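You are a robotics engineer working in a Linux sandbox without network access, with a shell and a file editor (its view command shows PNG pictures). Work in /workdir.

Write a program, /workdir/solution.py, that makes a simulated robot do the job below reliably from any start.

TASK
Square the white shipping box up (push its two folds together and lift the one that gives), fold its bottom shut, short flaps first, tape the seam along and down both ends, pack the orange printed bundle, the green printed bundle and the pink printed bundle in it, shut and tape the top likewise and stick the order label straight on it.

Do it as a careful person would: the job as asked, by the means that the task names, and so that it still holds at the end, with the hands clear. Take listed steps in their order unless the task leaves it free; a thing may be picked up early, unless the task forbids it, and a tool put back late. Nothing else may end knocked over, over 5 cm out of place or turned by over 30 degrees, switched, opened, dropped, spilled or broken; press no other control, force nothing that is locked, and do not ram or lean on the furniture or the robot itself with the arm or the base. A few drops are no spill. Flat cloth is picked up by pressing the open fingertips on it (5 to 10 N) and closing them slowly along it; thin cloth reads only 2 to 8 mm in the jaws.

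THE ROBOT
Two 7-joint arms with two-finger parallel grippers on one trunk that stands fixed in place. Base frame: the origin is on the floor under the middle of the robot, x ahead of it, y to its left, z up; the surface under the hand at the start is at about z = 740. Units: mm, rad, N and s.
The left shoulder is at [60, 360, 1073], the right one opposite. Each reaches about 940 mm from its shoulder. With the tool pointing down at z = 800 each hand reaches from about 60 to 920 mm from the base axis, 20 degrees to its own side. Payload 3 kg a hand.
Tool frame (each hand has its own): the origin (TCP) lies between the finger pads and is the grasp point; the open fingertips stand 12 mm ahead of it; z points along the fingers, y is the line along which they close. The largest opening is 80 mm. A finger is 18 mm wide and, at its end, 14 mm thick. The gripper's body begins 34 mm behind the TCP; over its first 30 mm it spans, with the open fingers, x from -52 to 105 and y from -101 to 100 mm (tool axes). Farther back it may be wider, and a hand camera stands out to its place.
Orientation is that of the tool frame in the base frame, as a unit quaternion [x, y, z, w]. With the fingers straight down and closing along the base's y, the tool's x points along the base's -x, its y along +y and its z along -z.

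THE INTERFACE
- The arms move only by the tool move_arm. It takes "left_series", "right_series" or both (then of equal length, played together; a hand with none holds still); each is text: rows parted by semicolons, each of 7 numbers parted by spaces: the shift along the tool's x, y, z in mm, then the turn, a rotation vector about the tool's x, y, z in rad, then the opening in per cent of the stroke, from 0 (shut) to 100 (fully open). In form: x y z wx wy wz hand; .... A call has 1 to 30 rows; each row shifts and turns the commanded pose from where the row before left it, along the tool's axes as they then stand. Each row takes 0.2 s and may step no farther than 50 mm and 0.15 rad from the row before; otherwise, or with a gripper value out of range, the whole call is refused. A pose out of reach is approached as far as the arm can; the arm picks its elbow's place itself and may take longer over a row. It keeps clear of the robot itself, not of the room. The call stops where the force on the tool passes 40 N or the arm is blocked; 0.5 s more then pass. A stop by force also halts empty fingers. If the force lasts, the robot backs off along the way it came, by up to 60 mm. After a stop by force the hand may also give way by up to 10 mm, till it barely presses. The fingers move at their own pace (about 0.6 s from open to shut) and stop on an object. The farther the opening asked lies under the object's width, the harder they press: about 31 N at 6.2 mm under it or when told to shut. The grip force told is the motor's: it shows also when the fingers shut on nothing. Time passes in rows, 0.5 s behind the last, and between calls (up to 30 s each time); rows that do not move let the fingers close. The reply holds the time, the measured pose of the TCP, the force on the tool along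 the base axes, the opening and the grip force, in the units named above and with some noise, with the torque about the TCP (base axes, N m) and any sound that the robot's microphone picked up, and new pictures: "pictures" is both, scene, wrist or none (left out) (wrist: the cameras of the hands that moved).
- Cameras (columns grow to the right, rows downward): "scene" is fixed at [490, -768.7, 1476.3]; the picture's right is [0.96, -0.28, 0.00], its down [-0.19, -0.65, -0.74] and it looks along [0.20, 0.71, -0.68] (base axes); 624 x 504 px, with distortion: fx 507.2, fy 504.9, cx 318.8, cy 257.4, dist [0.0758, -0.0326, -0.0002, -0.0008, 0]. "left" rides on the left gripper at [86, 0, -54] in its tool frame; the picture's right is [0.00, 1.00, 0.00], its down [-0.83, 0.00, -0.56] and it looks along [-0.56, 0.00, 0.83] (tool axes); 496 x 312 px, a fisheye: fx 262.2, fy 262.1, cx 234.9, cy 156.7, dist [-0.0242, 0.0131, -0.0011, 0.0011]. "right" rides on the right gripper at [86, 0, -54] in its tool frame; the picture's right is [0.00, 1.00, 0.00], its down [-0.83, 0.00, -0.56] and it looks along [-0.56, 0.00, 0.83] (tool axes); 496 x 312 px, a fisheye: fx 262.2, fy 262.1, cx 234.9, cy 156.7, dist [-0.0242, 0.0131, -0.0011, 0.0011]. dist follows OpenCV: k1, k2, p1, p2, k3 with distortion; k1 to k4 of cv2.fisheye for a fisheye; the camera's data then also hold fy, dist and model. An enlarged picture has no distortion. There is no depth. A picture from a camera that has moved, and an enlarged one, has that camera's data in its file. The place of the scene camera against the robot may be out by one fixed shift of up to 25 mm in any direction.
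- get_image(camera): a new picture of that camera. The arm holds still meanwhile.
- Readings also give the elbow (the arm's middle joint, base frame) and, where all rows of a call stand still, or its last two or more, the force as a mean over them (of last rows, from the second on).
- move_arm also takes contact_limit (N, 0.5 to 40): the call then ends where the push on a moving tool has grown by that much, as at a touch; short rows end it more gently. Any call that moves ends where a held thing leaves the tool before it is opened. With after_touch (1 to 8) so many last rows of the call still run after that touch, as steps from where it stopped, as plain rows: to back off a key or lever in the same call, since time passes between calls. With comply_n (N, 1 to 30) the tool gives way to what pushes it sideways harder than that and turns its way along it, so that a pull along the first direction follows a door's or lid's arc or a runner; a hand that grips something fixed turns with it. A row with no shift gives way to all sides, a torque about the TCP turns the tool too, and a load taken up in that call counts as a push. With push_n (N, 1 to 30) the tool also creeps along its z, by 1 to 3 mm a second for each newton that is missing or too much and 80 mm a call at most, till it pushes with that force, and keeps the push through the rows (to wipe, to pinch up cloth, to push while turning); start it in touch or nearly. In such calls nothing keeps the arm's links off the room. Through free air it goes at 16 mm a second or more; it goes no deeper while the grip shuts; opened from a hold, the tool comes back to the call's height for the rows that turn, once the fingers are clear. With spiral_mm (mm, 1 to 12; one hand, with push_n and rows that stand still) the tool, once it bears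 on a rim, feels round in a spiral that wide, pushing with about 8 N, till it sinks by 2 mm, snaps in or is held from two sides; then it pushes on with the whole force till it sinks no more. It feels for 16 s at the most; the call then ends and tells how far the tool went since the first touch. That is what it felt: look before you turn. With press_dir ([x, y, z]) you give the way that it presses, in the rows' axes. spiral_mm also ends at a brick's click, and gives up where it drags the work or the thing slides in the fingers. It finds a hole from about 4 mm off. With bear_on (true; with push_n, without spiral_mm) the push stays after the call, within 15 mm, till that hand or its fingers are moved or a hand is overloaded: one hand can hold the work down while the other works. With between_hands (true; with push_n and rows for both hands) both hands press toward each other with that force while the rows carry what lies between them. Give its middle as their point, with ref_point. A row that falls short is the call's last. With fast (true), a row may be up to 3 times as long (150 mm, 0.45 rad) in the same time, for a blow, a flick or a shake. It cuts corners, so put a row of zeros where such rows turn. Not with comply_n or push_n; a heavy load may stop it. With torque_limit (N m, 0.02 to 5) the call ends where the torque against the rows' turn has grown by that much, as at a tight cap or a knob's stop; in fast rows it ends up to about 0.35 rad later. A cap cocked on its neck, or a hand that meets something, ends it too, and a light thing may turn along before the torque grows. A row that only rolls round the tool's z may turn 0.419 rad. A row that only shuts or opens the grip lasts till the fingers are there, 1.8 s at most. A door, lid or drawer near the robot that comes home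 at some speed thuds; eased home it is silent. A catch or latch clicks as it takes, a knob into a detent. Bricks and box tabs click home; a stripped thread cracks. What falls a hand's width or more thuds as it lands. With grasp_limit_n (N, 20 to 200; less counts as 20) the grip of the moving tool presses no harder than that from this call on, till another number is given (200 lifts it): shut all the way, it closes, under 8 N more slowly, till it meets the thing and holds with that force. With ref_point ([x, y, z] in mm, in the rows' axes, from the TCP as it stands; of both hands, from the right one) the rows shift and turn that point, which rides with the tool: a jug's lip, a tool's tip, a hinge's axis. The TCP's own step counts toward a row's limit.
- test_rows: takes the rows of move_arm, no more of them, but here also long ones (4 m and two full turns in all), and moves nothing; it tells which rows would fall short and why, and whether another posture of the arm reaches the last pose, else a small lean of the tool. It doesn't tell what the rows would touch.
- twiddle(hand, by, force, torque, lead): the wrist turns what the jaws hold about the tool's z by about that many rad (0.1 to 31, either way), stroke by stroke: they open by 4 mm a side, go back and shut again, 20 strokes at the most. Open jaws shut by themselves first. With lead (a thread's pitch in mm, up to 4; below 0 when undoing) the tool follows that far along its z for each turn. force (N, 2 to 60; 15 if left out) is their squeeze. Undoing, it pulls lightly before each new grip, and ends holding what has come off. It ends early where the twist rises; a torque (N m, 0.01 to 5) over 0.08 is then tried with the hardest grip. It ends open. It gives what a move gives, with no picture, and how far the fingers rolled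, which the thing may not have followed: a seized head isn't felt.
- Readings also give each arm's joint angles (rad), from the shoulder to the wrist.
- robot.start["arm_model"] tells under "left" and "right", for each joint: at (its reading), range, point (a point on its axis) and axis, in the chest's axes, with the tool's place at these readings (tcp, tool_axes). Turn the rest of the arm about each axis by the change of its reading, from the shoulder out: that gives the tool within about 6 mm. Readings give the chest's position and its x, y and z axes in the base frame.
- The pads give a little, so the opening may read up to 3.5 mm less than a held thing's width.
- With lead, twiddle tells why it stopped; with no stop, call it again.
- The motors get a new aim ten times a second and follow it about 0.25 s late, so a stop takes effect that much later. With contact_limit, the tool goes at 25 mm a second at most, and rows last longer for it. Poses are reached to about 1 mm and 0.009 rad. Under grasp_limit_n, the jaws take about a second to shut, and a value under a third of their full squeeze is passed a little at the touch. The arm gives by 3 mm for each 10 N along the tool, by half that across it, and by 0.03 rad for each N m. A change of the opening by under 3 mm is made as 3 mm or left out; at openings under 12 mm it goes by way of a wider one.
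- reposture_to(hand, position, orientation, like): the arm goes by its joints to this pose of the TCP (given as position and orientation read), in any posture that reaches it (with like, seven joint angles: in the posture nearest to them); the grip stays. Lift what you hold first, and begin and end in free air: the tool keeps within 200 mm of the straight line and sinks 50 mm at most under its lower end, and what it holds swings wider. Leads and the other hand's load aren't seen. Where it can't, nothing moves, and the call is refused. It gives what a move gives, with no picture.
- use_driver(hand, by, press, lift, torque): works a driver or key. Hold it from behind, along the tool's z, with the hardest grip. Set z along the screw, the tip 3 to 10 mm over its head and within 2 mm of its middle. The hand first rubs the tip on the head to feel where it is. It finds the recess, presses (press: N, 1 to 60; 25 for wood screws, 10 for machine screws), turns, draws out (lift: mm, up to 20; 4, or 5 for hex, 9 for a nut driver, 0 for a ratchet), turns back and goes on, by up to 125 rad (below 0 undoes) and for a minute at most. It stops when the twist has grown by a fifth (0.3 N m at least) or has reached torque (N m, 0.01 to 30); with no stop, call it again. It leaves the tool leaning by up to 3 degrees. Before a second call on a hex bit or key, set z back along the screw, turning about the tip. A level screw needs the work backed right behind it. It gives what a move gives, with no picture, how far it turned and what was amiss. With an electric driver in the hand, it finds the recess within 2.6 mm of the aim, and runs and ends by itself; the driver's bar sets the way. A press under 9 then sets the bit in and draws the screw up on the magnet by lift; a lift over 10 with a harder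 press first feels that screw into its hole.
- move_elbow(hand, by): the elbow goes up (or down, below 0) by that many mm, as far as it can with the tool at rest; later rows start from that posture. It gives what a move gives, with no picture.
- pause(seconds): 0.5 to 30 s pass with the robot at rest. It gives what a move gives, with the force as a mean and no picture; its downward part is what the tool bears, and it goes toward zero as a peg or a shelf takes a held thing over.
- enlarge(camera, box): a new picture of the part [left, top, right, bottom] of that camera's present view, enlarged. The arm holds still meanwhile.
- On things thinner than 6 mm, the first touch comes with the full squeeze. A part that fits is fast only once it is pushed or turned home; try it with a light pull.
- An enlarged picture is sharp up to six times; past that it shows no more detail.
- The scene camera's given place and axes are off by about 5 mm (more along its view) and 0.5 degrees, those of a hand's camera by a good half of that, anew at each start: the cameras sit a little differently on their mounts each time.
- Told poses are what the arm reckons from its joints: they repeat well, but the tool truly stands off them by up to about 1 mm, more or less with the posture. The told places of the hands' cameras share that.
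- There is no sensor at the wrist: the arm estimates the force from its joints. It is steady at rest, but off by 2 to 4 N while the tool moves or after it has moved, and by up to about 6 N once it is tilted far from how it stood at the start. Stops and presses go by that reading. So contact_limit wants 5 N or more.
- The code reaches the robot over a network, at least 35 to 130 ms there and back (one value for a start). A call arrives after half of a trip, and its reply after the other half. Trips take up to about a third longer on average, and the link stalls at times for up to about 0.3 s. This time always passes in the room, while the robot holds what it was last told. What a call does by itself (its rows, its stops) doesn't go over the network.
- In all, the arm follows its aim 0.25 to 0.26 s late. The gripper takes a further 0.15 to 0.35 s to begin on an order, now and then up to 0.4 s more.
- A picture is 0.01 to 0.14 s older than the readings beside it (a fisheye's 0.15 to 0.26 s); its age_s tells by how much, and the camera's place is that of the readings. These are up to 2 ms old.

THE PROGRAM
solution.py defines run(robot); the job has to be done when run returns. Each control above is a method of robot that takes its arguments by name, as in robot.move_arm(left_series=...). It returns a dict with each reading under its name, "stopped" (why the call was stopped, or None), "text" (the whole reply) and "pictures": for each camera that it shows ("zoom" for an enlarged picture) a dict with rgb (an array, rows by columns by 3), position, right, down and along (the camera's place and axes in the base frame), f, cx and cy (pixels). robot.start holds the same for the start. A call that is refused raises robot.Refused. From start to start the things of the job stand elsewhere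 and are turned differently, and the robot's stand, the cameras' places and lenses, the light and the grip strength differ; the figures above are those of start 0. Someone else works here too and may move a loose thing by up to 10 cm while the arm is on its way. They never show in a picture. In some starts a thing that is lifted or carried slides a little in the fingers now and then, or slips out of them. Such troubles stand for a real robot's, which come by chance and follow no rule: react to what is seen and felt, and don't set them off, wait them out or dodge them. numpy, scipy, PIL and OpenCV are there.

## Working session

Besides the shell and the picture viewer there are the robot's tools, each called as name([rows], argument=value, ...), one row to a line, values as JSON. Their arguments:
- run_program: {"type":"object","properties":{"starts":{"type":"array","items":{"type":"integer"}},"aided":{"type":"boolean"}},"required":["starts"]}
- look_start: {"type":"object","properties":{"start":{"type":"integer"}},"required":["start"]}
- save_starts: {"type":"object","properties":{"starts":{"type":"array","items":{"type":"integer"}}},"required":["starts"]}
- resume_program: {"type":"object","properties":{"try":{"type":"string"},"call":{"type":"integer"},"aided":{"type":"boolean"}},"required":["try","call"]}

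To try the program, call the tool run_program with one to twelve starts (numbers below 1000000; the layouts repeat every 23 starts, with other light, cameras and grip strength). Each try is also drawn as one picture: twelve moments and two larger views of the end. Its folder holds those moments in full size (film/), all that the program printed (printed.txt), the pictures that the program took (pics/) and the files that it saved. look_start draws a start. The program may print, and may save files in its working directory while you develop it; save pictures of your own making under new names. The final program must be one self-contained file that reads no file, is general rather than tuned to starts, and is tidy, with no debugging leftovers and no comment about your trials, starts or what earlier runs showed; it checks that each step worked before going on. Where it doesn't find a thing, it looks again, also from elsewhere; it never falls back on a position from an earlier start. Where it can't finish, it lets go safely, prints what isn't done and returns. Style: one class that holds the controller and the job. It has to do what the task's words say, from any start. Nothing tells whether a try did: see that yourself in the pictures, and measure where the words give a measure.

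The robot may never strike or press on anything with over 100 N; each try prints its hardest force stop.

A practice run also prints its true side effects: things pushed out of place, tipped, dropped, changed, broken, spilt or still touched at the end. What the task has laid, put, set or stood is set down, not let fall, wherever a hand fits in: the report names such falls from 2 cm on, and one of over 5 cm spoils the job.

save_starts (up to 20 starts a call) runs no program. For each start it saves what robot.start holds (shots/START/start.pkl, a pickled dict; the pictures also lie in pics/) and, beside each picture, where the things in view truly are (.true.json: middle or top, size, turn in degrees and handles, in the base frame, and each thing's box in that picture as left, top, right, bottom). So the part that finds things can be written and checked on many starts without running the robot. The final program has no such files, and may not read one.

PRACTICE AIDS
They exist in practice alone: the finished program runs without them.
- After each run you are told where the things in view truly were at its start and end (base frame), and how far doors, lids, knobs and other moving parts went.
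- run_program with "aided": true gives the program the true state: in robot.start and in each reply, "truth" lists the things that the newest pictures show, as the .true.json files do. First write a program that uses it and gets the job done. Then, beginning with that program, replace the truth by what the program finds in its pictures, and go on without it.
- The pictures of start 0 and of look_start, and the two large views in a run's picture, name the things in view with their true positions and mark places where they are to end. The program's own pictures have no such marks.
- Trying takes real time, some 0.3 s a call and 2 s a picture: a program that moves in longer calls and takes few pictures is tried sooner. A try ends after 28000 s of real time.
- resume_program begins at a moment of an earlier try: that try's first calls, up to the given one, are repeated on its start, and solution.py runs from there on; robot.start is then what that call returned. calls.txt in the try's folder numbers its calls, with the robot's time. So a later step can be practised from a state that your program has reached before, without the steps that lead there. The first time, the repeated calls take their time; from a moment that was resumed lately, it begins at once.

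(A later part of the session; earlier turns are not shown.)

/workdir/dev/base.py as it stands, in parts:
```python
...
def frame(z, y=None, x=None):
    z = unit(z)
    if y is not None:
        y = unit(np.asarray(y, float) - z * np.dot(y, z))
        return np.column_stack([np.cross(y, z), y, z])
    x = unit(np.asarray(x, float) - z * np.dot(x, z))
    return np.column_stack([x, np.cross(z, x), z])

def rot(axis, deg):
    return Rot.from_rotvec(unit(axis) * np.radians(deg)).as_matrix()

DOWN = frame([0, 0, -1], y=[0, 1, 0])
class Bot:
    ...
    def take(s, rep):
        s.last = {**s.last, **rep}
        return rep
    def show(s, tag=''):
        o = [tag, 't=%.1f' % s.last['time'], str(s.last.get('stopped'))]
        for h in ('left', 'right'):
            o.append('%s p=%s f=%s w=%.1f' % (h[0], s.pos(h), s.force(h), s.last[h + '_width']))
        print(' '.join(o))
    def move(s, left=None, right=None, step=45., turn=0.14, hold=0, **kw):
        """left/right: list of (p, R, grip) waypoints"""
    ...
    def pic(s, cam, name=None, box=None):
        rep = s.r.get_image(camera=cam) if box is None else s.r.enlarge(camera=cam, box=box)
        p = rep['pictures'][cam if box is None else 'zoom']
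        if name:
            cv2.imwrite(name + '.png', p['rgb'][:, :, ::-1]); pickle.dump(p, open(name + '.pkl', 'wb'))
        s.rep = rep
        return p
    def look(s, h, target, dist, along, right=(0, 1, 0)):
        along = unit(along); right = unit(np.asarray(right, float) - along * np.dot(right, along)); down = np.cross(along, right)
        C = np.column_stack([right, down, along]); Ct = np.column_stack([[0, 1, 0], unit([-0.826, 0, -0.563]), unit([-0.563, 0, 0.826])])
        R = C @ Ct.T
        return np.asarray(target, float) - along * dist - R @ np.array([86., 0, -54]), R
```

run_program(starts=[0], aided=true)

```text
start 0: the program ran to its end; ended at 4 s after 10 calls; force stops 0; side effects: none; picture: runs/002_start0/film.png
truly, at the start (base frame, mm): white shipping box middle [703.0, 70.0, 742.0], turned -90.0 degrees; orange printed bundle middle [728.0, 265.0, 754.0], turned 1.0 degrees; white shipping box inside top [663.0, 70.0, 823.0], turned -90.0 degrees; green printed bundle middle [734.0, 340.0, 754.0], turned -1.0 degrees; pink printed bundle middle [692.0, 502.0, 754.0], turned 147.0 degrees; order label middle [773.0, -465.0, 815.0], turned -90.0 degrees; white shipping box right bottom flap middle [621.0, -145.0, 745.0], turned to -0.0 degrees (shut 90.0, open 0.0); white shipping box right wall middle [703.0, -145.0, 745.0], turned to 2.0 degrees (shut 90.0, open 0.0); red tape gun middle [742.0, -326.0, 769.0], turned 2.0 degrees; white shipping box back bottom flap middle [617.0, -90.0, 751.0], turned to 0.0 degrees (shut 90.0, open 0.0); white shipping box back wall middle [703.0, -90.0, 751.0], turned to 178.0 degrees (shut 90.0, open 0.0); white shipping box right top flap middle [785.0, -145.0, 745.0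], turned to -0.0 degrees (shut 90.0, open 0.0); white shipping box back top flap middle [789.0, -90.0, 751.0], turned to 0.0 degrees (shut 90.0, open 0.0); white shipping box left bottom flap middle [621.0, 125.0, 748.0], turned to 0.0 degrees (shut 90.0, open 0.0); label feeder middle [799.0, -465.0, 777.0], turned -90.0 degrees; white shipping box left wall middle [703.0, 125.0, 748.0], turned to 2.0 degrees (shut 90.0, open 0.0)
truly, at the end (base frame, mm): white shipping box middle [703.0, 70.0, 742.0], turned -90.0 degrees; orange printed bundle middle [728.0, 265.0, 754.0], turned 1.0 degrees; white shipping box inside top [663.0, 70.0, 823.0], turned -90.0 degrees; green printed bundle middle [734.0, 340.0, 754.0], turned -1.0 degrees; pink printed bundle middle [692.0, 502.0, 754.0], turned 147.0 degrees; order label middle [773.0, -465.0, 815.0], turned -90.0 degrees; red tape gun middle [742.0, -326.0, 769.0], turned 2.0 degrees; label feeder middle [799.0, -465.0, 777.0], turned -90.0 degrees; white shipping box right top flap middle [785.0, -145.0, 745.0], turned to -0.0 degrees (shut 90.0, open 0.0); white shipping box right wall middle [703.0, -145.0, 745.0], turned to 2.0 degrees (shut 90.0, open 0.0); white shipping box back top flap middle [789.0, -90.0, 751.0], turned to 0.0 degrees (shut 90.0, open 0.0); white shipping box back wall middle [703.0, -90.0, 751.0], turned to 178.0 degrees (shut 90.0, open 0.0); white shipping box right bottom flap middle [621.0, -145.0, 745.0], turned to -0.0 degrees (shut 90.0, open 0.0); white shipping box back bottom flap middle [617.0, -90.0, 751.0], turned to 0.0 degrees (shut 90.0, open 0.0); box leaflet middle [1042.0, -10.0, 873.0], turned -90.0 degrees; white shipping box left bottom flap middle [621.0, 125.0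, 748.0], turned to 0.0 degrees (shut 90.0, open 0.0)
truly, parts that move: white shipping box right bottom flap turns from 90 (shut) to 0 (open) degrees: -0 at the start, -0 to -0 on the way, -0 at the end; white shipping box right wall turns from 90 (shut) to 0 (open) degrees: 2 at the start, 2 to 2 on the way, 2 at the end; white shipping box back bottom flap turns from 90 (shut) to 0 (open) degrees: 0 at the start, 0 to 0 on the way, 0 at the end; white shipping box back wall turns from 90 (shut) to 0 (open) degrees: 178 at the start, 178 to 178 on the way, 178 at the end; white shipping box right top flap turns from 90 (shut) to 0 (open) degrees: -0 at the start, -0 to -0 on the way, -0 at the end; white shipping box back top flap turns from 90 (shut) to 0 (open) degrees: 0 at the start, 0 to 0 on the way, 0 at the end; white shipping box left bottom flap turns from 90 (shut) to 0 (open) degrees: 0 at the start, 0 to 0 on the way, 0 at the end; white shipping box left wall turns from 90 (shut) to 0 (open) degrees: 2 at the start, 2 to 2 on the way, 2 at the end
0.0, 823.0], 'size': [258.0, 148.0], 'yaw': -90.0}
{'name': 'green printed bundle', 'centre': [734.0, 340.0, 754.0], 'size': [245.0, 42.0, 28.0], 'yaw': -1.0, 'tilt': 0, 'foot_top_z': [740.0, 768.0]}
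{'name': 'pink printed bundle', 'centre': [692.0, 502.0, 754.0], 'size': [245.0, 42.0, 28.0], 'yaw': 147.0, 'tilt': 0, 'foot_top_z': [740.0, 768.0]}
{'name': 'order label', 'centre': [773.0, -465.0, 815.0], 'size': [76.0, 114.0, 0.0], 'yaw': -90.0, 'tilt': 0, 'foot_top_z': [814.0, 816.0]}
{'name': 'red tape gun', 'centre': [742.0, -326.0, 769.0], 'size': [307.0, 125.0, 58.0], 'yaw': 2.0, 'tilt': 0, 'foot_top_z': [740.0, 798.0], 'handles': [[649.0, -347.0, 769.0]]}
{'name': 'label feeder', 'centre': [799.0, -465.0, 777.0], 'size': [120.0, 118.0, 75.0], 'yaw': -90.0, 'tilt': 0, 'foot_top_z': [740.0, 815.0]}
{'name': 'white shipping box right top flap', 'centre': [785.0, -145.0, 745.0], 'handles': [[818.0, -145.0, 745.0]], 'moves': 'turns', 'axis': [0.0, -1.0, 0.03], 'pivot': [745.0, -145.0, 745.0], 'now': -0.0, 'shut_open': [90.0, 0.0]}
{'name': 'white shipping box right wall', 'centre': [703.0, -145.0, 745.0], 'moves': 'turns', 'axis': [-1.0, 0.0, 0.0], 'pivot': [703.0, -65.0, 743.0], 'now': 2.0, 'shut_open': [90.0, 0.0]}
{'name': 'white shipping box back top flap', 'centre': [789.0, -90.0, 751.0], 'handles': [[822.0, -90.0, 751.0]], 'moves': 'turns', 'axis': [0.0, 1.0, 0.0], 'pivot': [749.0, -90.0, 751.0], 'now': 0.0, 'shut_open': [90.0, 0.0]}
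{'name': 'white shipping box back wall', 'centre': [703.0, -90.0, 751.0], 'moves': 'turns', 'axis': [-1.0, 0.0, 0.0], 'pivot': [703.0, -225.0, 749.0], 'now': 178.0, 'shut_open': [90.0, 0.0]}
{'name': 'white shipping box right bottom flap', 'centre': [621.0, -145.0, 745.0], 'handles': [[588.0, -119.0, 744.0]], 'moves': 'turns', 'axis': [0.0, 1.0, -0.03], 'pivot': [661.0, -145.0, 745.0], 'now': -0.0, 'shut_open': [90.0, 0.0]}
{'name': 'white shipping box back bottom flap', 'centre': [617.0, -90.0, 751.0], 'handles': [[584.0, -134.0, 751.0]], 'moves': 'turns', 'axis': [0.0, -1.0, 0.0], 'pivot': [657.0, -90.0, 751.0], 'now': 0.0, 'shut_open': [90.0, 0.0]}
{'name': 'box leaflet', 'centre': [1042.0, -10.0, 873.0], 'size': [420.0, 193.0, 265.0], 'yaw': -90.0, 'tilt': 0, 'foot_top_z': [740.0, 1005.0]}
{'name': 'white shipping box left bottom flap', 'centre': [621.0, 125.0, 748.0], 'handles': [[588.0, 99.0, 749.0]], 'moves': 'turns', 'axis': [0.0, -1.0, 0.03], 'pivot': [661.0, 125.0, 748.0], 'now': 0.0, 'shut_open': [90.0, 0.0]}
```

```bash
cd /workdir/runs/002_start0; ls -R . | head -60; cat calls.txt; grep -v "^{'name" printed.txt | cut -c1-400; python3 -c "
import cv2,glob
for f in glob.glob('*.png'): print(f, cv2.imread(f).shape)"
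```

```text
.:
calls.txt
film
film.png
gun.pkl
gun.png
gun_z.pkl
gun_z.png
pics
poster.pkl
poster.png
poster_z.pkl
poster_z.png
printed.txt
solution.py
z_box.pkl
z_box.png
z_gun.pkl
z_gun.png
z_label.pkl
z_label.png
z_poster.pkl
z_poster.png

./film:
00_0s.png
01_0s.png
02_0s.png
03_0s.png
04_0s.png
05_0s.png
06_4s.png
07_4s.png
08_4s.png
09_4s.png
10_4s.png
11_4s.png

./pics:
000_left.json
000_left.png
000_right.json
000_right.png
000_scene.json
000_scene.png
001_zoom.json
001_zoom.png
002_zoom.json
002_zoom.png
003_zoom.json
003_zoom.png
004_zoom.json
004_zoom.png
006_right.json
006_right.png
007_zoom.json
007_zoom.png
009_right.json
009_right.png
010_zoom.json
1 0.1 s enlarge
2 0.1 s enlarge
3 0.2 s enlarge
4 0.3 s enlarge
5 1.9 s move_arm
6 1.9 s get_image
7 2.0 s enlarge
8 4.1 s move_arm
9 4.2 s get_image
10 4.3 s enlarge
dict_keys(['stopped', 'text', 'time', 'left_position', 'left_orientation', 'left_contact_force', 'left_ft_torque', 'left_width', 'left_gripper_force', 'left_joint angles', 'left_elbow', 'right_position', 'right_orientation', 'right_contact_force', 'right_ft_torque', 'right_width', 'right_gripper_force', 'right_joint angles', 'right_elbow', 'chest position', 'chest axes', 'truth', 'pictures', 'arm_
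2.02 times; it has an f, cx and cy of its own
{'position': array([ 490. , -768.7, 1476.3]), 'right': array([ 1. , -0.3,  0. ]), 'down': array([-0.2, -0.6, -0.7]), 'along': array([ 0.2,  0.7, -0.7]), 'f': 1025.5, 'cx': -14.3, 'cy': 396.3, 'age_s': 0.077, 'rgb': (503, 624, 3)}
time: 1.9
left_position: [559.9, 398.1, 1058.1]
left_orientation: [0.0, 1.0, 0.0, 0.0]
left_contact_force: [0.2, -0.3, -0.3]
left_ft_torque: [-0.01, 0.01, 0.02]
left_width: 79.9
left_gripper_force: 0.0
left_joint angles: [-0.058, -0.124, -0.019, 2.246, -0.002, 1.018, -0.073]
left_elbow: [103.1, 363.8, 1396.9]
right_position: [735.6, -99.4, 1022.5]
right_orientation: [-0.002, 0.968, -0.001, 0.25]
right_contact_force: [-0.4, 0.3, -2.2]
right_ft_torque: [-0.05, -0.37, -0.2]
right_width: 79.9
right_gripper_force: 0.0
right_joint angles: [0.363, 0.393, 0.017, 1.815, -0.405, 0.49, 0.688]
right_elbow: [244.1, -289.1, 1333.0]
right joints allow a turn about the tool's z of: [2.269, -4.712]
chest position: [0.0, 0.1, 1073.1]
chest axes: [[1.0, 0.0002, 0.0], [-0.0002, 1.0, -0.0001], [0.0, 0.0001, 1.0]]
[ 736.3 -100.  1022.3]
 t=4.1 None l p=[ 559.9  397.8 1058.2] f=[ 0.2 -0.2  0.2] w=79.9 r p=[ 787.9 -297.5  950.7] f=[0.9 0.2 0.2] w=79.9
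[ 795.4 -326.   941.1]
gun_z.png (496, 496, 3)
z_gun.png (503, 624, 3)
z_poster.png (503, 624, 3)
poster.png (312, 496, 3)
z_box.png (503, 624, 3)
poster_z.png (496, 496, 3)
z_label.png (503, 624, 3)
film.png (1000, 1280, 3)
gun.png (312, 496, 3)
```

View /workdir/runs/002_start0/poster_z.png

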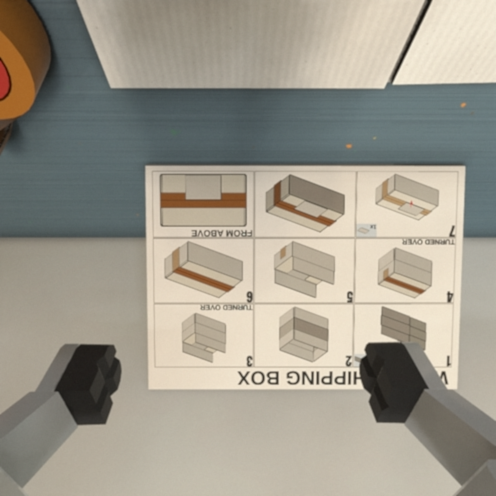

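```bash
cd /workdir/runs/002_start0; python3 -c "
import cv2,numpy as np
r=lambda n: cv2.imread(n+'.png')
g=cv2.resize(r('gun_z'),(503,503)); g=np.hstack([g,np.zeros((503,121,3),np.uint8)])
cv2.imwrite('/tmp/m.png',np.vstack([np.hstack([r('z_gun'),r('z_label')]),np.hstack([r('z_box'),g])]))"; tail -5 printed.txt | head -2 | cut -c1-100; grep -n " t=" printed.txt
```

```text
{'name': 'white shipping box back wall', 'centre': [703.0, -90.0, 751.0], 'moves': 'turns', 'axis': 
{'name': 'white shipping box right bottom flap', 'centre': [621.0, -145.0, 745.0], 'handles': [[588.
41: t=4.1 None l p=[ 559.9  397.8 1058.2] f=[ 0.2 -0.2  0.2] w=79.9 r p=[ 787.9 -297.5  950.7] f=[0.9 0.2 0.2] w=79.9
```

View /tmp/m.png

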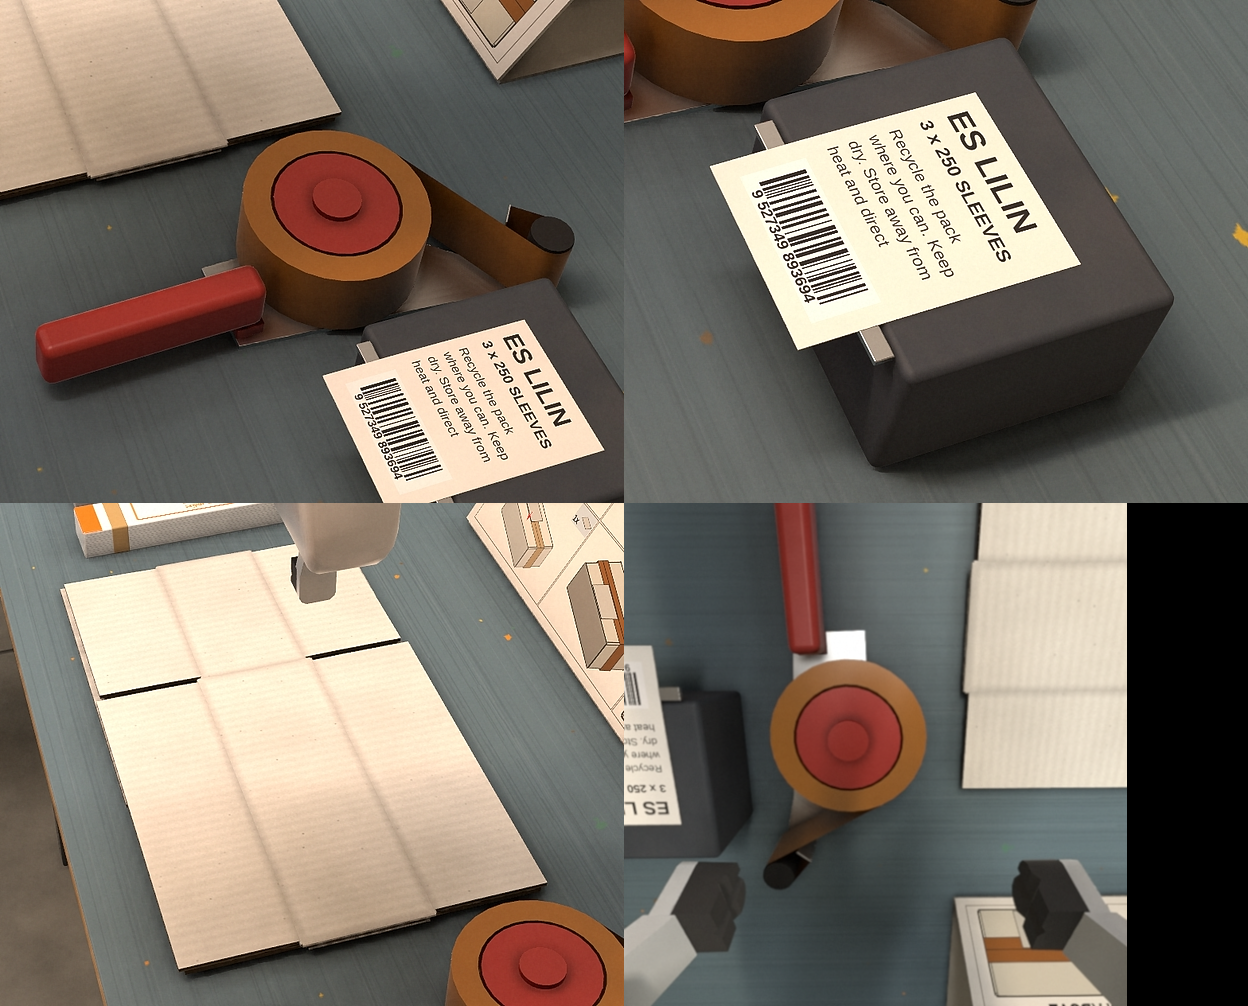

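```bash
cd /workdir && cat > dev/e1.py <<'EOF'
def project(c, P):
    P = np.atleast_2d(np.asarray(P, float)) - c['position']
    x, y, z = P @ c['right'], P @ c['down'], P @ c['along']
    m = c.get('model'); k = c.get('dist')
    if m == 'fisheye':
        r = np.hypot(x, y) + 1e-12; t = np.arctan2(r, z)
        d = t * (1 + k[0] * t**2 + k[1] * t**4 + k[2] * t**6 + k[3] * t**8) / r
        u, v = x * d, y * d
    else:
        u, v = x / z, y / z
        if m:
            r2 = u * u + v * v; g = 1 + k[0] * r2 + k[1] * r2**2 + k[4] * r2**3
            u, v = u * g + 2 * k[2] * u * v + k[3] * (r2 + 2 * u * u), v * g + k[2] * (r2 + 2 * v * v) + 2 * k[3] * u * v
    return np.column_stack([c['f'] * u + c['cx'], c.get('fy', c['f']) * v + c['cy']])
def zoom(b, h, name, P, half):
    c = b.pic(h)
    u, v = project(c, P)[0]
    H, W = c['rgb'].shape[:2]
    return b.pic(h, name, [int(max(0, u - half)), int(max(0, v - half)), int(min(W, u + half)), int(min(H, v + half))])
def run(robot):
    b = Bot(robot)
    p, R = b.look('right', [1020, -10, 873], 300, [0.9, 0, -0.45])
    rep = b.move(right=(p, R)); b.show()
    b.pic('right', 'poster')
    for i, (y, z) in enumerate([(100, 910), (-100, 910), (100, 800), (-100, 800)]):
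        zoom(b, 'right', 'p%d' % i, [1005 + (z - 873) * 0.5, y - 10, z], 75)
    b.move(right=([760, -330, 950], DOWN)); b.show()
    b.move(right=([800, -340, 870], DOWN)); b.show()
    b.pic('right', 'gun')
    zoom(b, 'right', 'g0', [865, -350, 780], 60)
    R = rot([0, 0, 1], -70) @ DOWN
    b.move(right=([830, -310, 870], R)); b.show()
    zoom(b, 'right', 'g1', [865, -350, 770], 60)
    b.pic('right', 'gun1')
    b.move(right=([800, -340, 900], DOWN)); b.show()
    b.move(right=([620, -340, 870], DOWN)); b.show()
    zoom(b, 'right', 'g2', [680, -340, 770], 90)
    zoom(b, 'scene', 'g3', [865, -350, 770], 40)
    b.move(right=([600, -465, 900], rot([0, 1, 0], -40) @ DOWN)); b.show()
    zoom(b, 'right', 'g4', [740, -465, 800], 70)
EOF
cat dev/base.py dev/e1.py > solution.py
```

```text
(no output)
```

run_program(starts=[0])

```text
start 0: the program ran to its end; ended at 17 s after 28 calls; force stops 0; side effects: none; picture: runs/003_start0/film.png
truly, at the start (base frame, mm): white shipping box middle [703.0, 70.0, 742.0], turned -90.0 degrees; orange printed bundle middle [728.0, 265.0, 754.0], turned 1.0 degrees; white shipping box inside top [663.0, 70.0, 823.0], turned -90.0 degrees; green printed bundle middle [734.0, 340.0, 754.0], turned -1.0 degrees; pink printed bundle middle [692.0, 502.0, 754.0], turned 147.0 degrees; order label middle [773.0, -465.0, 815.0], turned -90.0 degrees; white shipping box right bottom flap middle [621.0, -145.0, 745.0], turned to -0.0 degrees (shut 90.0, open 0.0); white shipping box right wall middle [703.0, -145.0, 745.0], turned to 2.0 degrees (shut 90.0, open 0.0); red tape gun middle [742.0, -326.0, 769.0], turned 2.0 degrees; white shipping box back bottom flap middle [617.0, -90.0, 751.0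], turned to 0.0 degrees (shut 90.0, open 0.0); white shipping box back wall middle [703.0, -90.0, 751.0], turned to 178.0 degrees (shut 90.0, open 0.0); white shipping box right top flap middle [785.0, -145.0, 745.0], turned to -0.0 degrees (shut 90.0, open 0.0); white shipping box back top flap middle [789.0, -90.0, 751.0], turned to 0.0 degrees (shut 90.0, open 0.0); white shipping box left bottom flap middle [621.0, 125.0, 748.0], turned to 0.0 degrees (shut 90.0, open 0.0); label feeder middle [799.0, -465.0, 777.0], turned -90.0 degrees; white shipping box left wall middle [703.0, 125.0, 748.0], turned to 2.0 degrees (shut 90.0, open 0.0)
truly, at the end (base frame, mm): white shipping box middle [703.0, 70.0, 742.0], turned -90.0 degrees; orange printed bundle middle [728.0, 265.0, 754.0], turned 1.0 degrees; white shipping box inside top [663.0, 70.0, 823.0], turned -90.0 degrees; green printed bundle middle [734.0, 340.0, 754.0], turned -1.0 degrees; pink printed bundle middle [692.0, 502.0, 754.0], turned 147.0 degrees; order label middle [773.0, -465.0, 815.0], turned -90.0 degrees; label feeder middle [799.0, -465.0, 777.0], turned -90.0 degrees; red tape gun middle [742.0, -326.0, 769.0], turned 2.0 degrees; white shipping box right bottom flap middle [621.0, -145.0, 745.0], turned to -0.0 degrees (shut 90.0, open 0.0); white shipping box right wall middle [703.0, -145.0, 745.0], turned to 2.0 degrees (shut 90.0, open 0.0); white shipping box right top flap middle [785.0, -145.0, 745.0], turned to -0.0 degrees (shut 90.0, open 0.0); white shipping box back bottom flap middle [617.0, -90.0, 751.0], turned to 0.0 degrees (shut 90.0, open 0.0); white shipping box back wall middle [703.0, -90.0, 751.0], turned to 178.0 degrees (shut 90.0, open 0.0); white shipping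 box left bottom flap middle [621.0, 125.0, 748.0], turned to 0.0 degrees (shut 90.0, open 0.0); white shipping box left wall middle [703.0, 125.0, 748.0], turned to 2.0 degrees (shut 90.0, open 0.0); white shipping box back top flap middle [789.0, -90.0, 751.0], turned to 0.0 degrees (shut 90.0, open 0.0)
truly, parts that move: white shipping box right bottom flap turns from 90 (shut) to 0 (open) degrees: -0 at the start, -0 to -0 on the way, -0 at the end; white shipping box right wall turns from 90 (shut) to 0 (open) degrees: 2 at the start, 2 to 2 on the way, 2 at the end; white shipping box back bottom flap turns from 90 (shut) to 0 (open) degrees: 0 at the start, 0 to 0 on the way, 0 at the end; white shipping box back wall turns from 90 (shut) to 0 (open) degrees: 178 at the start, 178 to 178 on the way, 178 at the end; white shipping box right top flap turns from 90 (shut) to 0 (open) degrees: -0 at the start, -0 to -0 on the way, -0 at the end; white shipping box back top flap turns from 90 (shut) to 0 (open) degrees: 0 at the start, 0 to 0 on the way, 0 at the end; white shipping box left bottom flap turns from 90 (shut) to 0 (open) degrees: 0 at the start, 0 to 0 on the way, 0 at the end; white shipping box left wall turns from 90 (shut) to 0 (open) degrees: 2 at the start, 2 to 2 on the way, 2 at the end
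 t=2.3 None l p=[ 559.8  398.  1058.1] f=[0.2 0.1 0.2] w=79.9 r p=[ 853.    -8.9 1002.1] f=[-0.2 -0.6 -1.1] w=79.9
 t=5.8 None l p=[ 560.   397.8 1057.9] f=[0.1 0.6 0.4] w=79.9 r p=[ 760.8 -329.4  949.4] f=[ 0.2  0.1 -0.3] w=79.9
 t=7.5 None l p=[ 560.   397.9 1058. ] f=[0.  0.7 0. ] w=79.9 r p=[ 799.3 -341.7  869.9] f=[ 0.8 -0.3 -0.6] w=79.9
 t=10.1 None l p=[ 559.9  397.8 1058. ] f=[-0.4  0.8  0. ] w=79.9 r p=[ 829.5 -310.1  869.8] f=[ 0.4 -0.1 -0.6] w=79.9
 t=12.7 None l p=[ 560.1  397.9 1057.9] f=[ 0.   0.6 -0.7] w=79.9 r p=[ 800.3 -339.6  900. ] f=[ 0.3  0.  -0.3] w=79.9
 t=15.0 None l p=[ 559.9  397.9 1058. ] f=[ 0.6  0.7 -0.8] w=79.9 r p=[ 620.8 -339.1  870.4] f=[-0.1  0.3  0.2] w=79.9
 t=16.9 None l p=[ 559.9  397.4 1058.1] f=[ 0.1  0.9 -0.8] w=79.9 r p=[ 599.6 -465.5  900.4] f=[ 0.  -1.1 -1.3] w=79.9
```

```bash
cd /workdir/runs/003_start0; cat > /workdir/dev/mont.py <<'EOF'
import sys, cv2, numpy as np
# usage: mont.py out cols height files...
out, cols, H = sys.argv[1], int(sys.argv[2]), int(sys.argv[3])
ims = []
for f in sys.argv[4:]:
    flip = f.endswith('@'); f = f.rstrip('@')
    im = cv2.imread(f)
    if flip: im = im[::-1, ::-1].copy()
    im = cv2.resize(im, (int(im.shape[1] * H / im.shape[0]), H), interpolation=cv2.INTER_AREA if H < im.shape[0] else cv2.INTER_CUBIC)
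    cv2.putText(im, f.split('/')[-1][:-4], (3, 13), 0, 0.45, (0, 255, 255), 1)
    ims.append(im)
rows = [np.hstack(ims[i:i + cols]) for i in range(0, len(ims), cols)]
W = max(r.shape[1] for r in rows)
cv2.imwrite(out, np.vstack([np.pad(r, ((0, 0), (0, W - r.shape[1]), (0, 0))) for r in rows]))
EOF
python3 /workdir/dev/mont.py /tmp/m.png 2 496 p0.png@ p1.png@ p2.png@ p3.png@;  python3 /workdir/dev/mont.py /tmp/m2.png 3 450 g0.png g1.png g2.png g3.png g4.png
```

```text
(no output)
```

View /tmp/m.png

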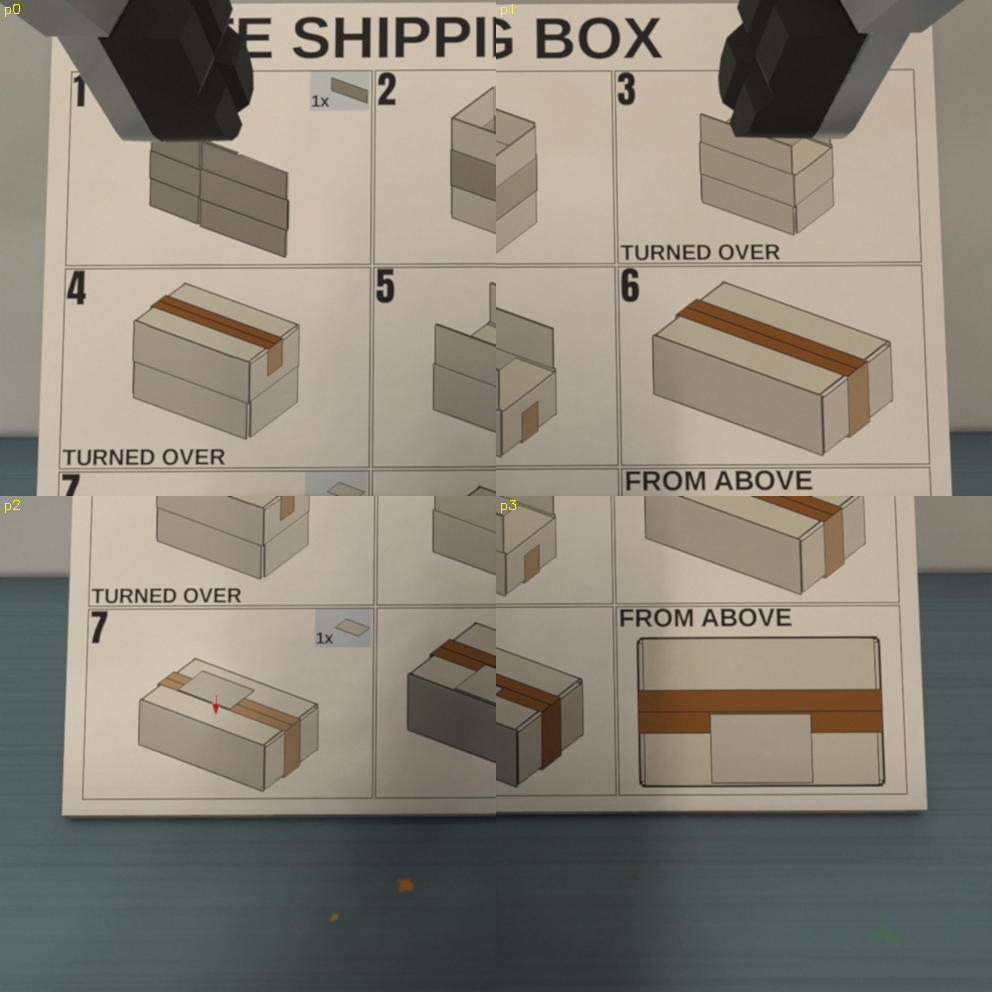

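View /tmp/m2.png

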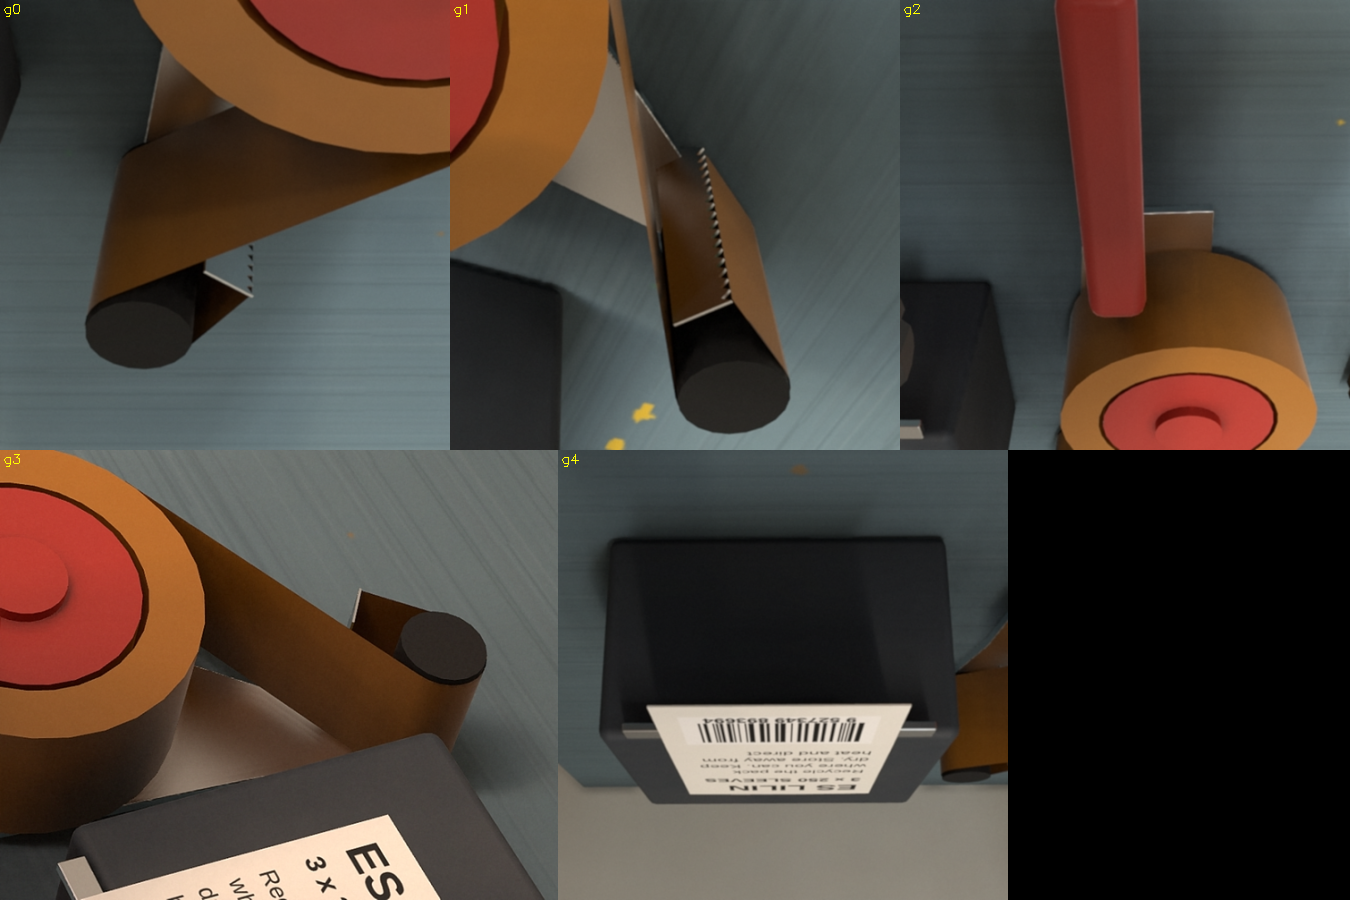

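```bash
cd /workdir && cat >> dev/base.py <<'EOF'

def project(c, P):
    P = np.atleast_2d(np.asarray(P, float)) - c['position']
    x, y, z = P @ c['right'], P @ c['down'], P @ c['along']
    m = c.get('model'); k = c.get('dist')
    if m == 'fisheye':
        r = np.hypot(x, y) + 1e-12; t = np.arctan2(r, z)
        d = t * (1 + k[0] * t**2 + k[1] * t**4 + k[2] * t**6 + k[3] * t**8) / r
        u, v = x * d, y * d
    else:
        u, v = x / z, y / z
        if m:
            r2 = u * u + v * v; g = 1 + k[0] * r2 + k[1] * r2**2 + k[4] * r2**3
            u, v = u * g + 2 * k[2] * u * v + k[3] * (r2 + 2 * u * u), v * g + k[2] * (r2 + 2 * v * v) + 2 * k[3] * u * v
    return np.column_stack([c['f'] * u + c['cx'], c.get('fy', c['f']) * v + c['cy']])

def zoom(b, h, name, P, half):
    c = b.r.start['pictures']['scene'] if h == 'scene' and 'scene' in b.r.start.get('pictures', {}) else b.pic(h)
    u, v = project(c, P)[0]
    H, W = c['rgb'].shape[:2]
    return b.pic(h, name, [int(max(0, u - half)), int(max(0, v - half)), int(min(W, u + half)), int(min(H, v + half))])

def brief(truth):
    o = []
    for t in truth:
        n = t['name']
        if n == 'white shipping box': o.insert(0, 'BOX%s y%.0f t%.0f' % ([int(v) for v in t['centre']], t['yaw'], t['tilt']))
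        elif 'now' in t: o.append(''.join(w[0] for w in n.split()[3:]).replace('bw', 'Bw') + '=%.0f' % t['now'])
    return ' '.join(sorted(o))

def snap(b, tag, cam='scene'):
    b.n += 1
    b.pic(cam, 's%02d_%s' % (b.n, tag))
    b.show(tag)
    if 'truth' in b.rep: print('     ', brief(b.rep['truth']))
EOF
cat > dev/e1.py <<'EOF'
def run(robot):
    b = Bot(robot)
    RL = frame([0, 0, -1], x=[0, 1, 0]); RR = frame([0, 0, -1], x=[0, -1, 0])
    b.move(left=([690, 225, 850], RL, 40), right=([690, -245, 880], RR, 40)); b.show()
    b.move(left=([690, 225, 765], RL), right=([690, -245, 790], RR)); b.show()
    snap(b, 'above')
    b.move(left=([690, 225, 740], RL), contact_limit=6, step=3); b.show('touch'); print(b.last['text'])
    for i in range(3):
        b.take(robot.move_arm(left_series='0 0 1 0 0 0 40;0 0 0 0 0 0 40')); b.show()
    for i in range(3):
        b.take(robot.move_arm(left_series='0 0 0 0 0 0 40;0 0 0 0 0 0 40')); b.show()
    b.move(left=([690, 225, 754], RL)); b.show()
    b.move(right=([690, -245, 750], RR), contact_limit=6, step=3); b.show('touch')
    snap(b, 'down')
EOF
cat dev/base.py dev/e1.py > solution.py
```

```text
(no output)
```

run_program(starts=[0], aided=true)

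```text
start 0: the program ran to its end; ended at 16 s after 13 calls; force stops 0; side effects: tape gun is still touched; picture: runs/004_start0/film.png
truly, at the start (base frame, mm): white shipping box middle [703.0, 70.0, 742.0], turned -90.0 degrees; orange printed bundle middle [728.0, 265.0, 754.0], turned 1.0 degrees; white shipping box inside top [663.0, 70.0, 823.0], turned -90.0 degrees; green printed bundle middle [734.0, 340.0, 754.0], turned -1.0 degrees; pink printed bundle middle [692.0, 502.0, 754.0], turned 147.0 degrees; order label middle [773.0, -465.0, 815.0], turned -90.0 degrees; white shipping box right bottom flap middle [621.0, -145.0, 745.0], turned to -0.0 degrees (shut 90.0, open 0.0); white shipping box right wall middle [703.0, -145.0, 745.0], turned to 2.0 degrees (shut 90.0, open 0.0); red tape gun middle [742.0, -326.0, 769.0], turned 2.0 degrees; white shipping box back bottom flap middle [617.0, -90.0, 751.0], turned to 0.0 degrees (shut 90.0, open 0.0); white shipping box back wall middle [703.0, -90.0, 751.0], turned to 178.0 degrees (shut 90.0, open 0.0); white shipping box right top flap middle [785.0, -145.0, 745.0], turned to -0.0 degrees (shut 90.0, open 0.0); white shipping box back top flap middle [789.0, -90.0, 751.0], turned to 0.0 degrees (shut 90.0, open 0.0); white shipping box left bottom flap middle [621.0, 125.0, 748.0], turned to 0.0 degrees (shut 90.0, open 0.0); label feeder middle [799.0, -465.0, 777.0], turned -90.0 degrees; white shipping box left wall middle [703.0, 125.0, 748.0], turned to 2.0 degrees (shut 90.0, open 0.0)
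truly, at the end (base frame, mm): white shipping box middle [703.0, 70.0, 742.0], turned -90.0 degrees; orange printed bundle middle [728.0, 265.0, 754.0], turned 1.0 degrees; white shipping box inside top [663.0, 70.0, 823.0], turned -90.0 degrees; green printed bundle middle [734.0, 340.0, 754.0], turned -1.0 degrees; pink printed bundle middle [692.0, 502.0, 754.0], turned 147.0 degrees; order label middle [773.0, -465.0, 815.0], turned -90.0 degrees; white shipping box left wall middle [703.0, 125.0, 748.0], turned to 2.0 degrees (shut 90.0, open 0.0); white shipping box right wall middle [703.0, -145.0, 745.0], turned to 2.0 degrees (shut 90.0, open 0.0); red tape gun middle [742.0, -326.0, 769.0], turned 2.0 degrees; white shipping box left bottom flap middle [621.0, 125.0, 748.0], turned to 0.0 degrees (shut 90.0, open 0.0); white shipping box right bottom flap middle [621.0, -145.0, 745.0], turned to -0.0 degrees (shut 90.0, open 0.0); white shipping box left top flap middle [785.0, 125.0, 748.0], turned to 0.0 degrees (shut 90.0, open 0.0); white shipping box right top flap middle [785.0, -145.0, 745.0], turned to -0.0 degrees (shut 90.0, open 0.0); white shipping box back wall middle [703.0, -90.0, 751.0], turned to 178.0 degrees (shut 90.0, open 0.0); white shipping box back bottom flap middle [617.0, -90.0, 751.0], turned to 0.0 degrees (shut 90.0, open 0.0); white shipping box front bottom flap middle [617.0, 70.0, 742.0], turned to 0.0 degrees (shut 90.0, open 0.0)
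truly, parts that move: white shipping box right bottom flap turns from 90 (shut) to 0 (open) degrees: -0 at the start, -0 to -0 on the way, -0 at the end; white shipping box right wall turns from 90 (shut) to 0 (open) degrees: 2 at the start, 2 to 2 on the way, 2 at the end; white shipping box back bottom flap turns from 90 (shut) to 0 (open) degrees: 0 at the start, 0 to 0 on the way, 0 at the end; white shipping box back wall turns from 90 (shut) to 0 (open) degrees: 178 at the start, 178 to 178 on the way, 178 at the end; white shipping box right top flap turns from 90 (shut) to 0 (open) degrees: -0 at the start, -0 to -0 on the way, -0 at the end; white shipping box back top flap turns from 90 (shut) to 0 (open) degrees: 0 at the start, 0 to 0 on the way, 0 at the end; white shipping box left bottom flap turns from 90 (shut) to 0 (open) degrees: 0 at the start, 0 to 0 on the way, 0 at the end; white shipping box left wall turns from 90 (shut) to 0 (open) degrees: 2 at the start, 2 to 2 on the way, 2 at the end
l got l p=[690.2 225.  752.6] f=[-1.1  0.8  1.2] w=31.7 r p=[ 690.8 -244.7  789.7] f=[ 0.7  0.4 -0.3] w=31.7
time: 6.0
left_position: [690.2, 225.0, 752.6]
left_orientation: [0.706, 0.708, 0.0, 0.0]
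left_contact_force: [-1.1, 0.8, 1.2]
left_ft_torque: [-0.11, -0.23, 0.04]
left_width: 31.7
left_gripper_force: 0.0
left_joint angles: [0.059, 0.789, 0.155, 1.791, -0.201, 0.576, -1.23]
left_elbow: [341.1, 331.1, 1238.0]
right_position: [690.8, -244.7, 789.7]
right_orientation: [-0.707, 0.707, -0.001, 0.003]
right_contact_force: [0.7, 0.4, -0.3]
right_ft_torque: [0.12, -0.16, -0.1]
right_width: 31.7
right_gripper_force: 0.0
right_joint angles: [-0.003, 0.703, 0.188, 1.838, -0.206, 0.614, -1.26]
right_elbow: [326.0, -344.9, 1262.1]
left joints allow a turn about the tool's z of: [2.793, -4.014]
chest position: [-0.1, -0.0, 1073.1]
chest axes: [[1.0, 0.0, 0.0], [0.0, 1.0, 0.0], [0.0, 0.0, 1.0]]
stopped in row 6 (left hand): the force on the tool changed by as much as was asked; the commanded pose now lies on the row's line, as far along as the tool got
 t=7.0 None l p=[690.4 225.  752.6] f=[-1.7  0.7  3.4] w=31.7 r p=[ 690.7 -244.8  789.7] f=[ 0.7  0.3 -0.3] w=31.7
 t=7.9 None l p=[690.4 225.  752.6] f=[-2.7  0.9  5.7] w=31.7 r p=[ 690.7 -244.8  789.8] f=[ 0.7  0.3 -0.3] w=31.7
 t=8.9 None l p=[690.4 225.  752.6] f=[-3.7  1.2  7.8] w=31.7 r p=[ 690.6 -244.8  789.8] f=[ 0.7  0.4 -0.3] w=31.7
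 t=9.8 None l p=[690.4 225.  752.6] f=[-3.7  1.1  7.8] w=31.7 r p=[ 690.6 -244.8  789.8] f=[ 0.7  0.4 -0.3] w=31.7
 t=10.8 None l p=[690.4 225.  752.6] f=[-3.7  1.2  7.8] w=31.7 r p=[ 690.7 -244.8  789.8] f=[ 0.7  0.3 -0.3] w=31.7
 t=11.8 None l p=[690.4 225.  752.6] f=[-3.6  1.1  7.7] w=31.7 r p=[ 690.6 -244.8  789.8] f=[ 0.6  0.4 -0.3] w=31.7
 t=12.5 None l p=[690.2 224.8 752.6] f=[ 0.4 -0.5  4.2] w=31.3 r p=[ 690.8 -244.8  789.7] f=[ 0.7  0.3 -0.3] w=31.7
touch t=16.2 stopped in row 14 (right hand): the force on the tool changed by as much as was asked; the commanded pose now lies on the row's line, as far along as the tool got l p=[690.1 224.8 752.6] f=[-1.1  0.1  1.4] w=31.7 r p=[ 689.2 -244.9  752.2] f=[0.4 0.2 1.6] w=31.7
down t=16.2 stopped in row 14 (right hand): the force on the tool changed by as much as was asked; the commanded pose now lies on the row's line, as far along as the tool got l p=[690.1 224.8 752.6] f=[-1.1  0.1  1.4] w=31.7 r p=[ 689.2 -244.9  752.2] f=[0.4 0.2 1.6] w=31.7
      BOX[703, 70, 742] y-90 t0 Bw=178 bbf=0 btf=0 fbf=0 ftf=0 lbf=0 ltf=0 lw=2
```

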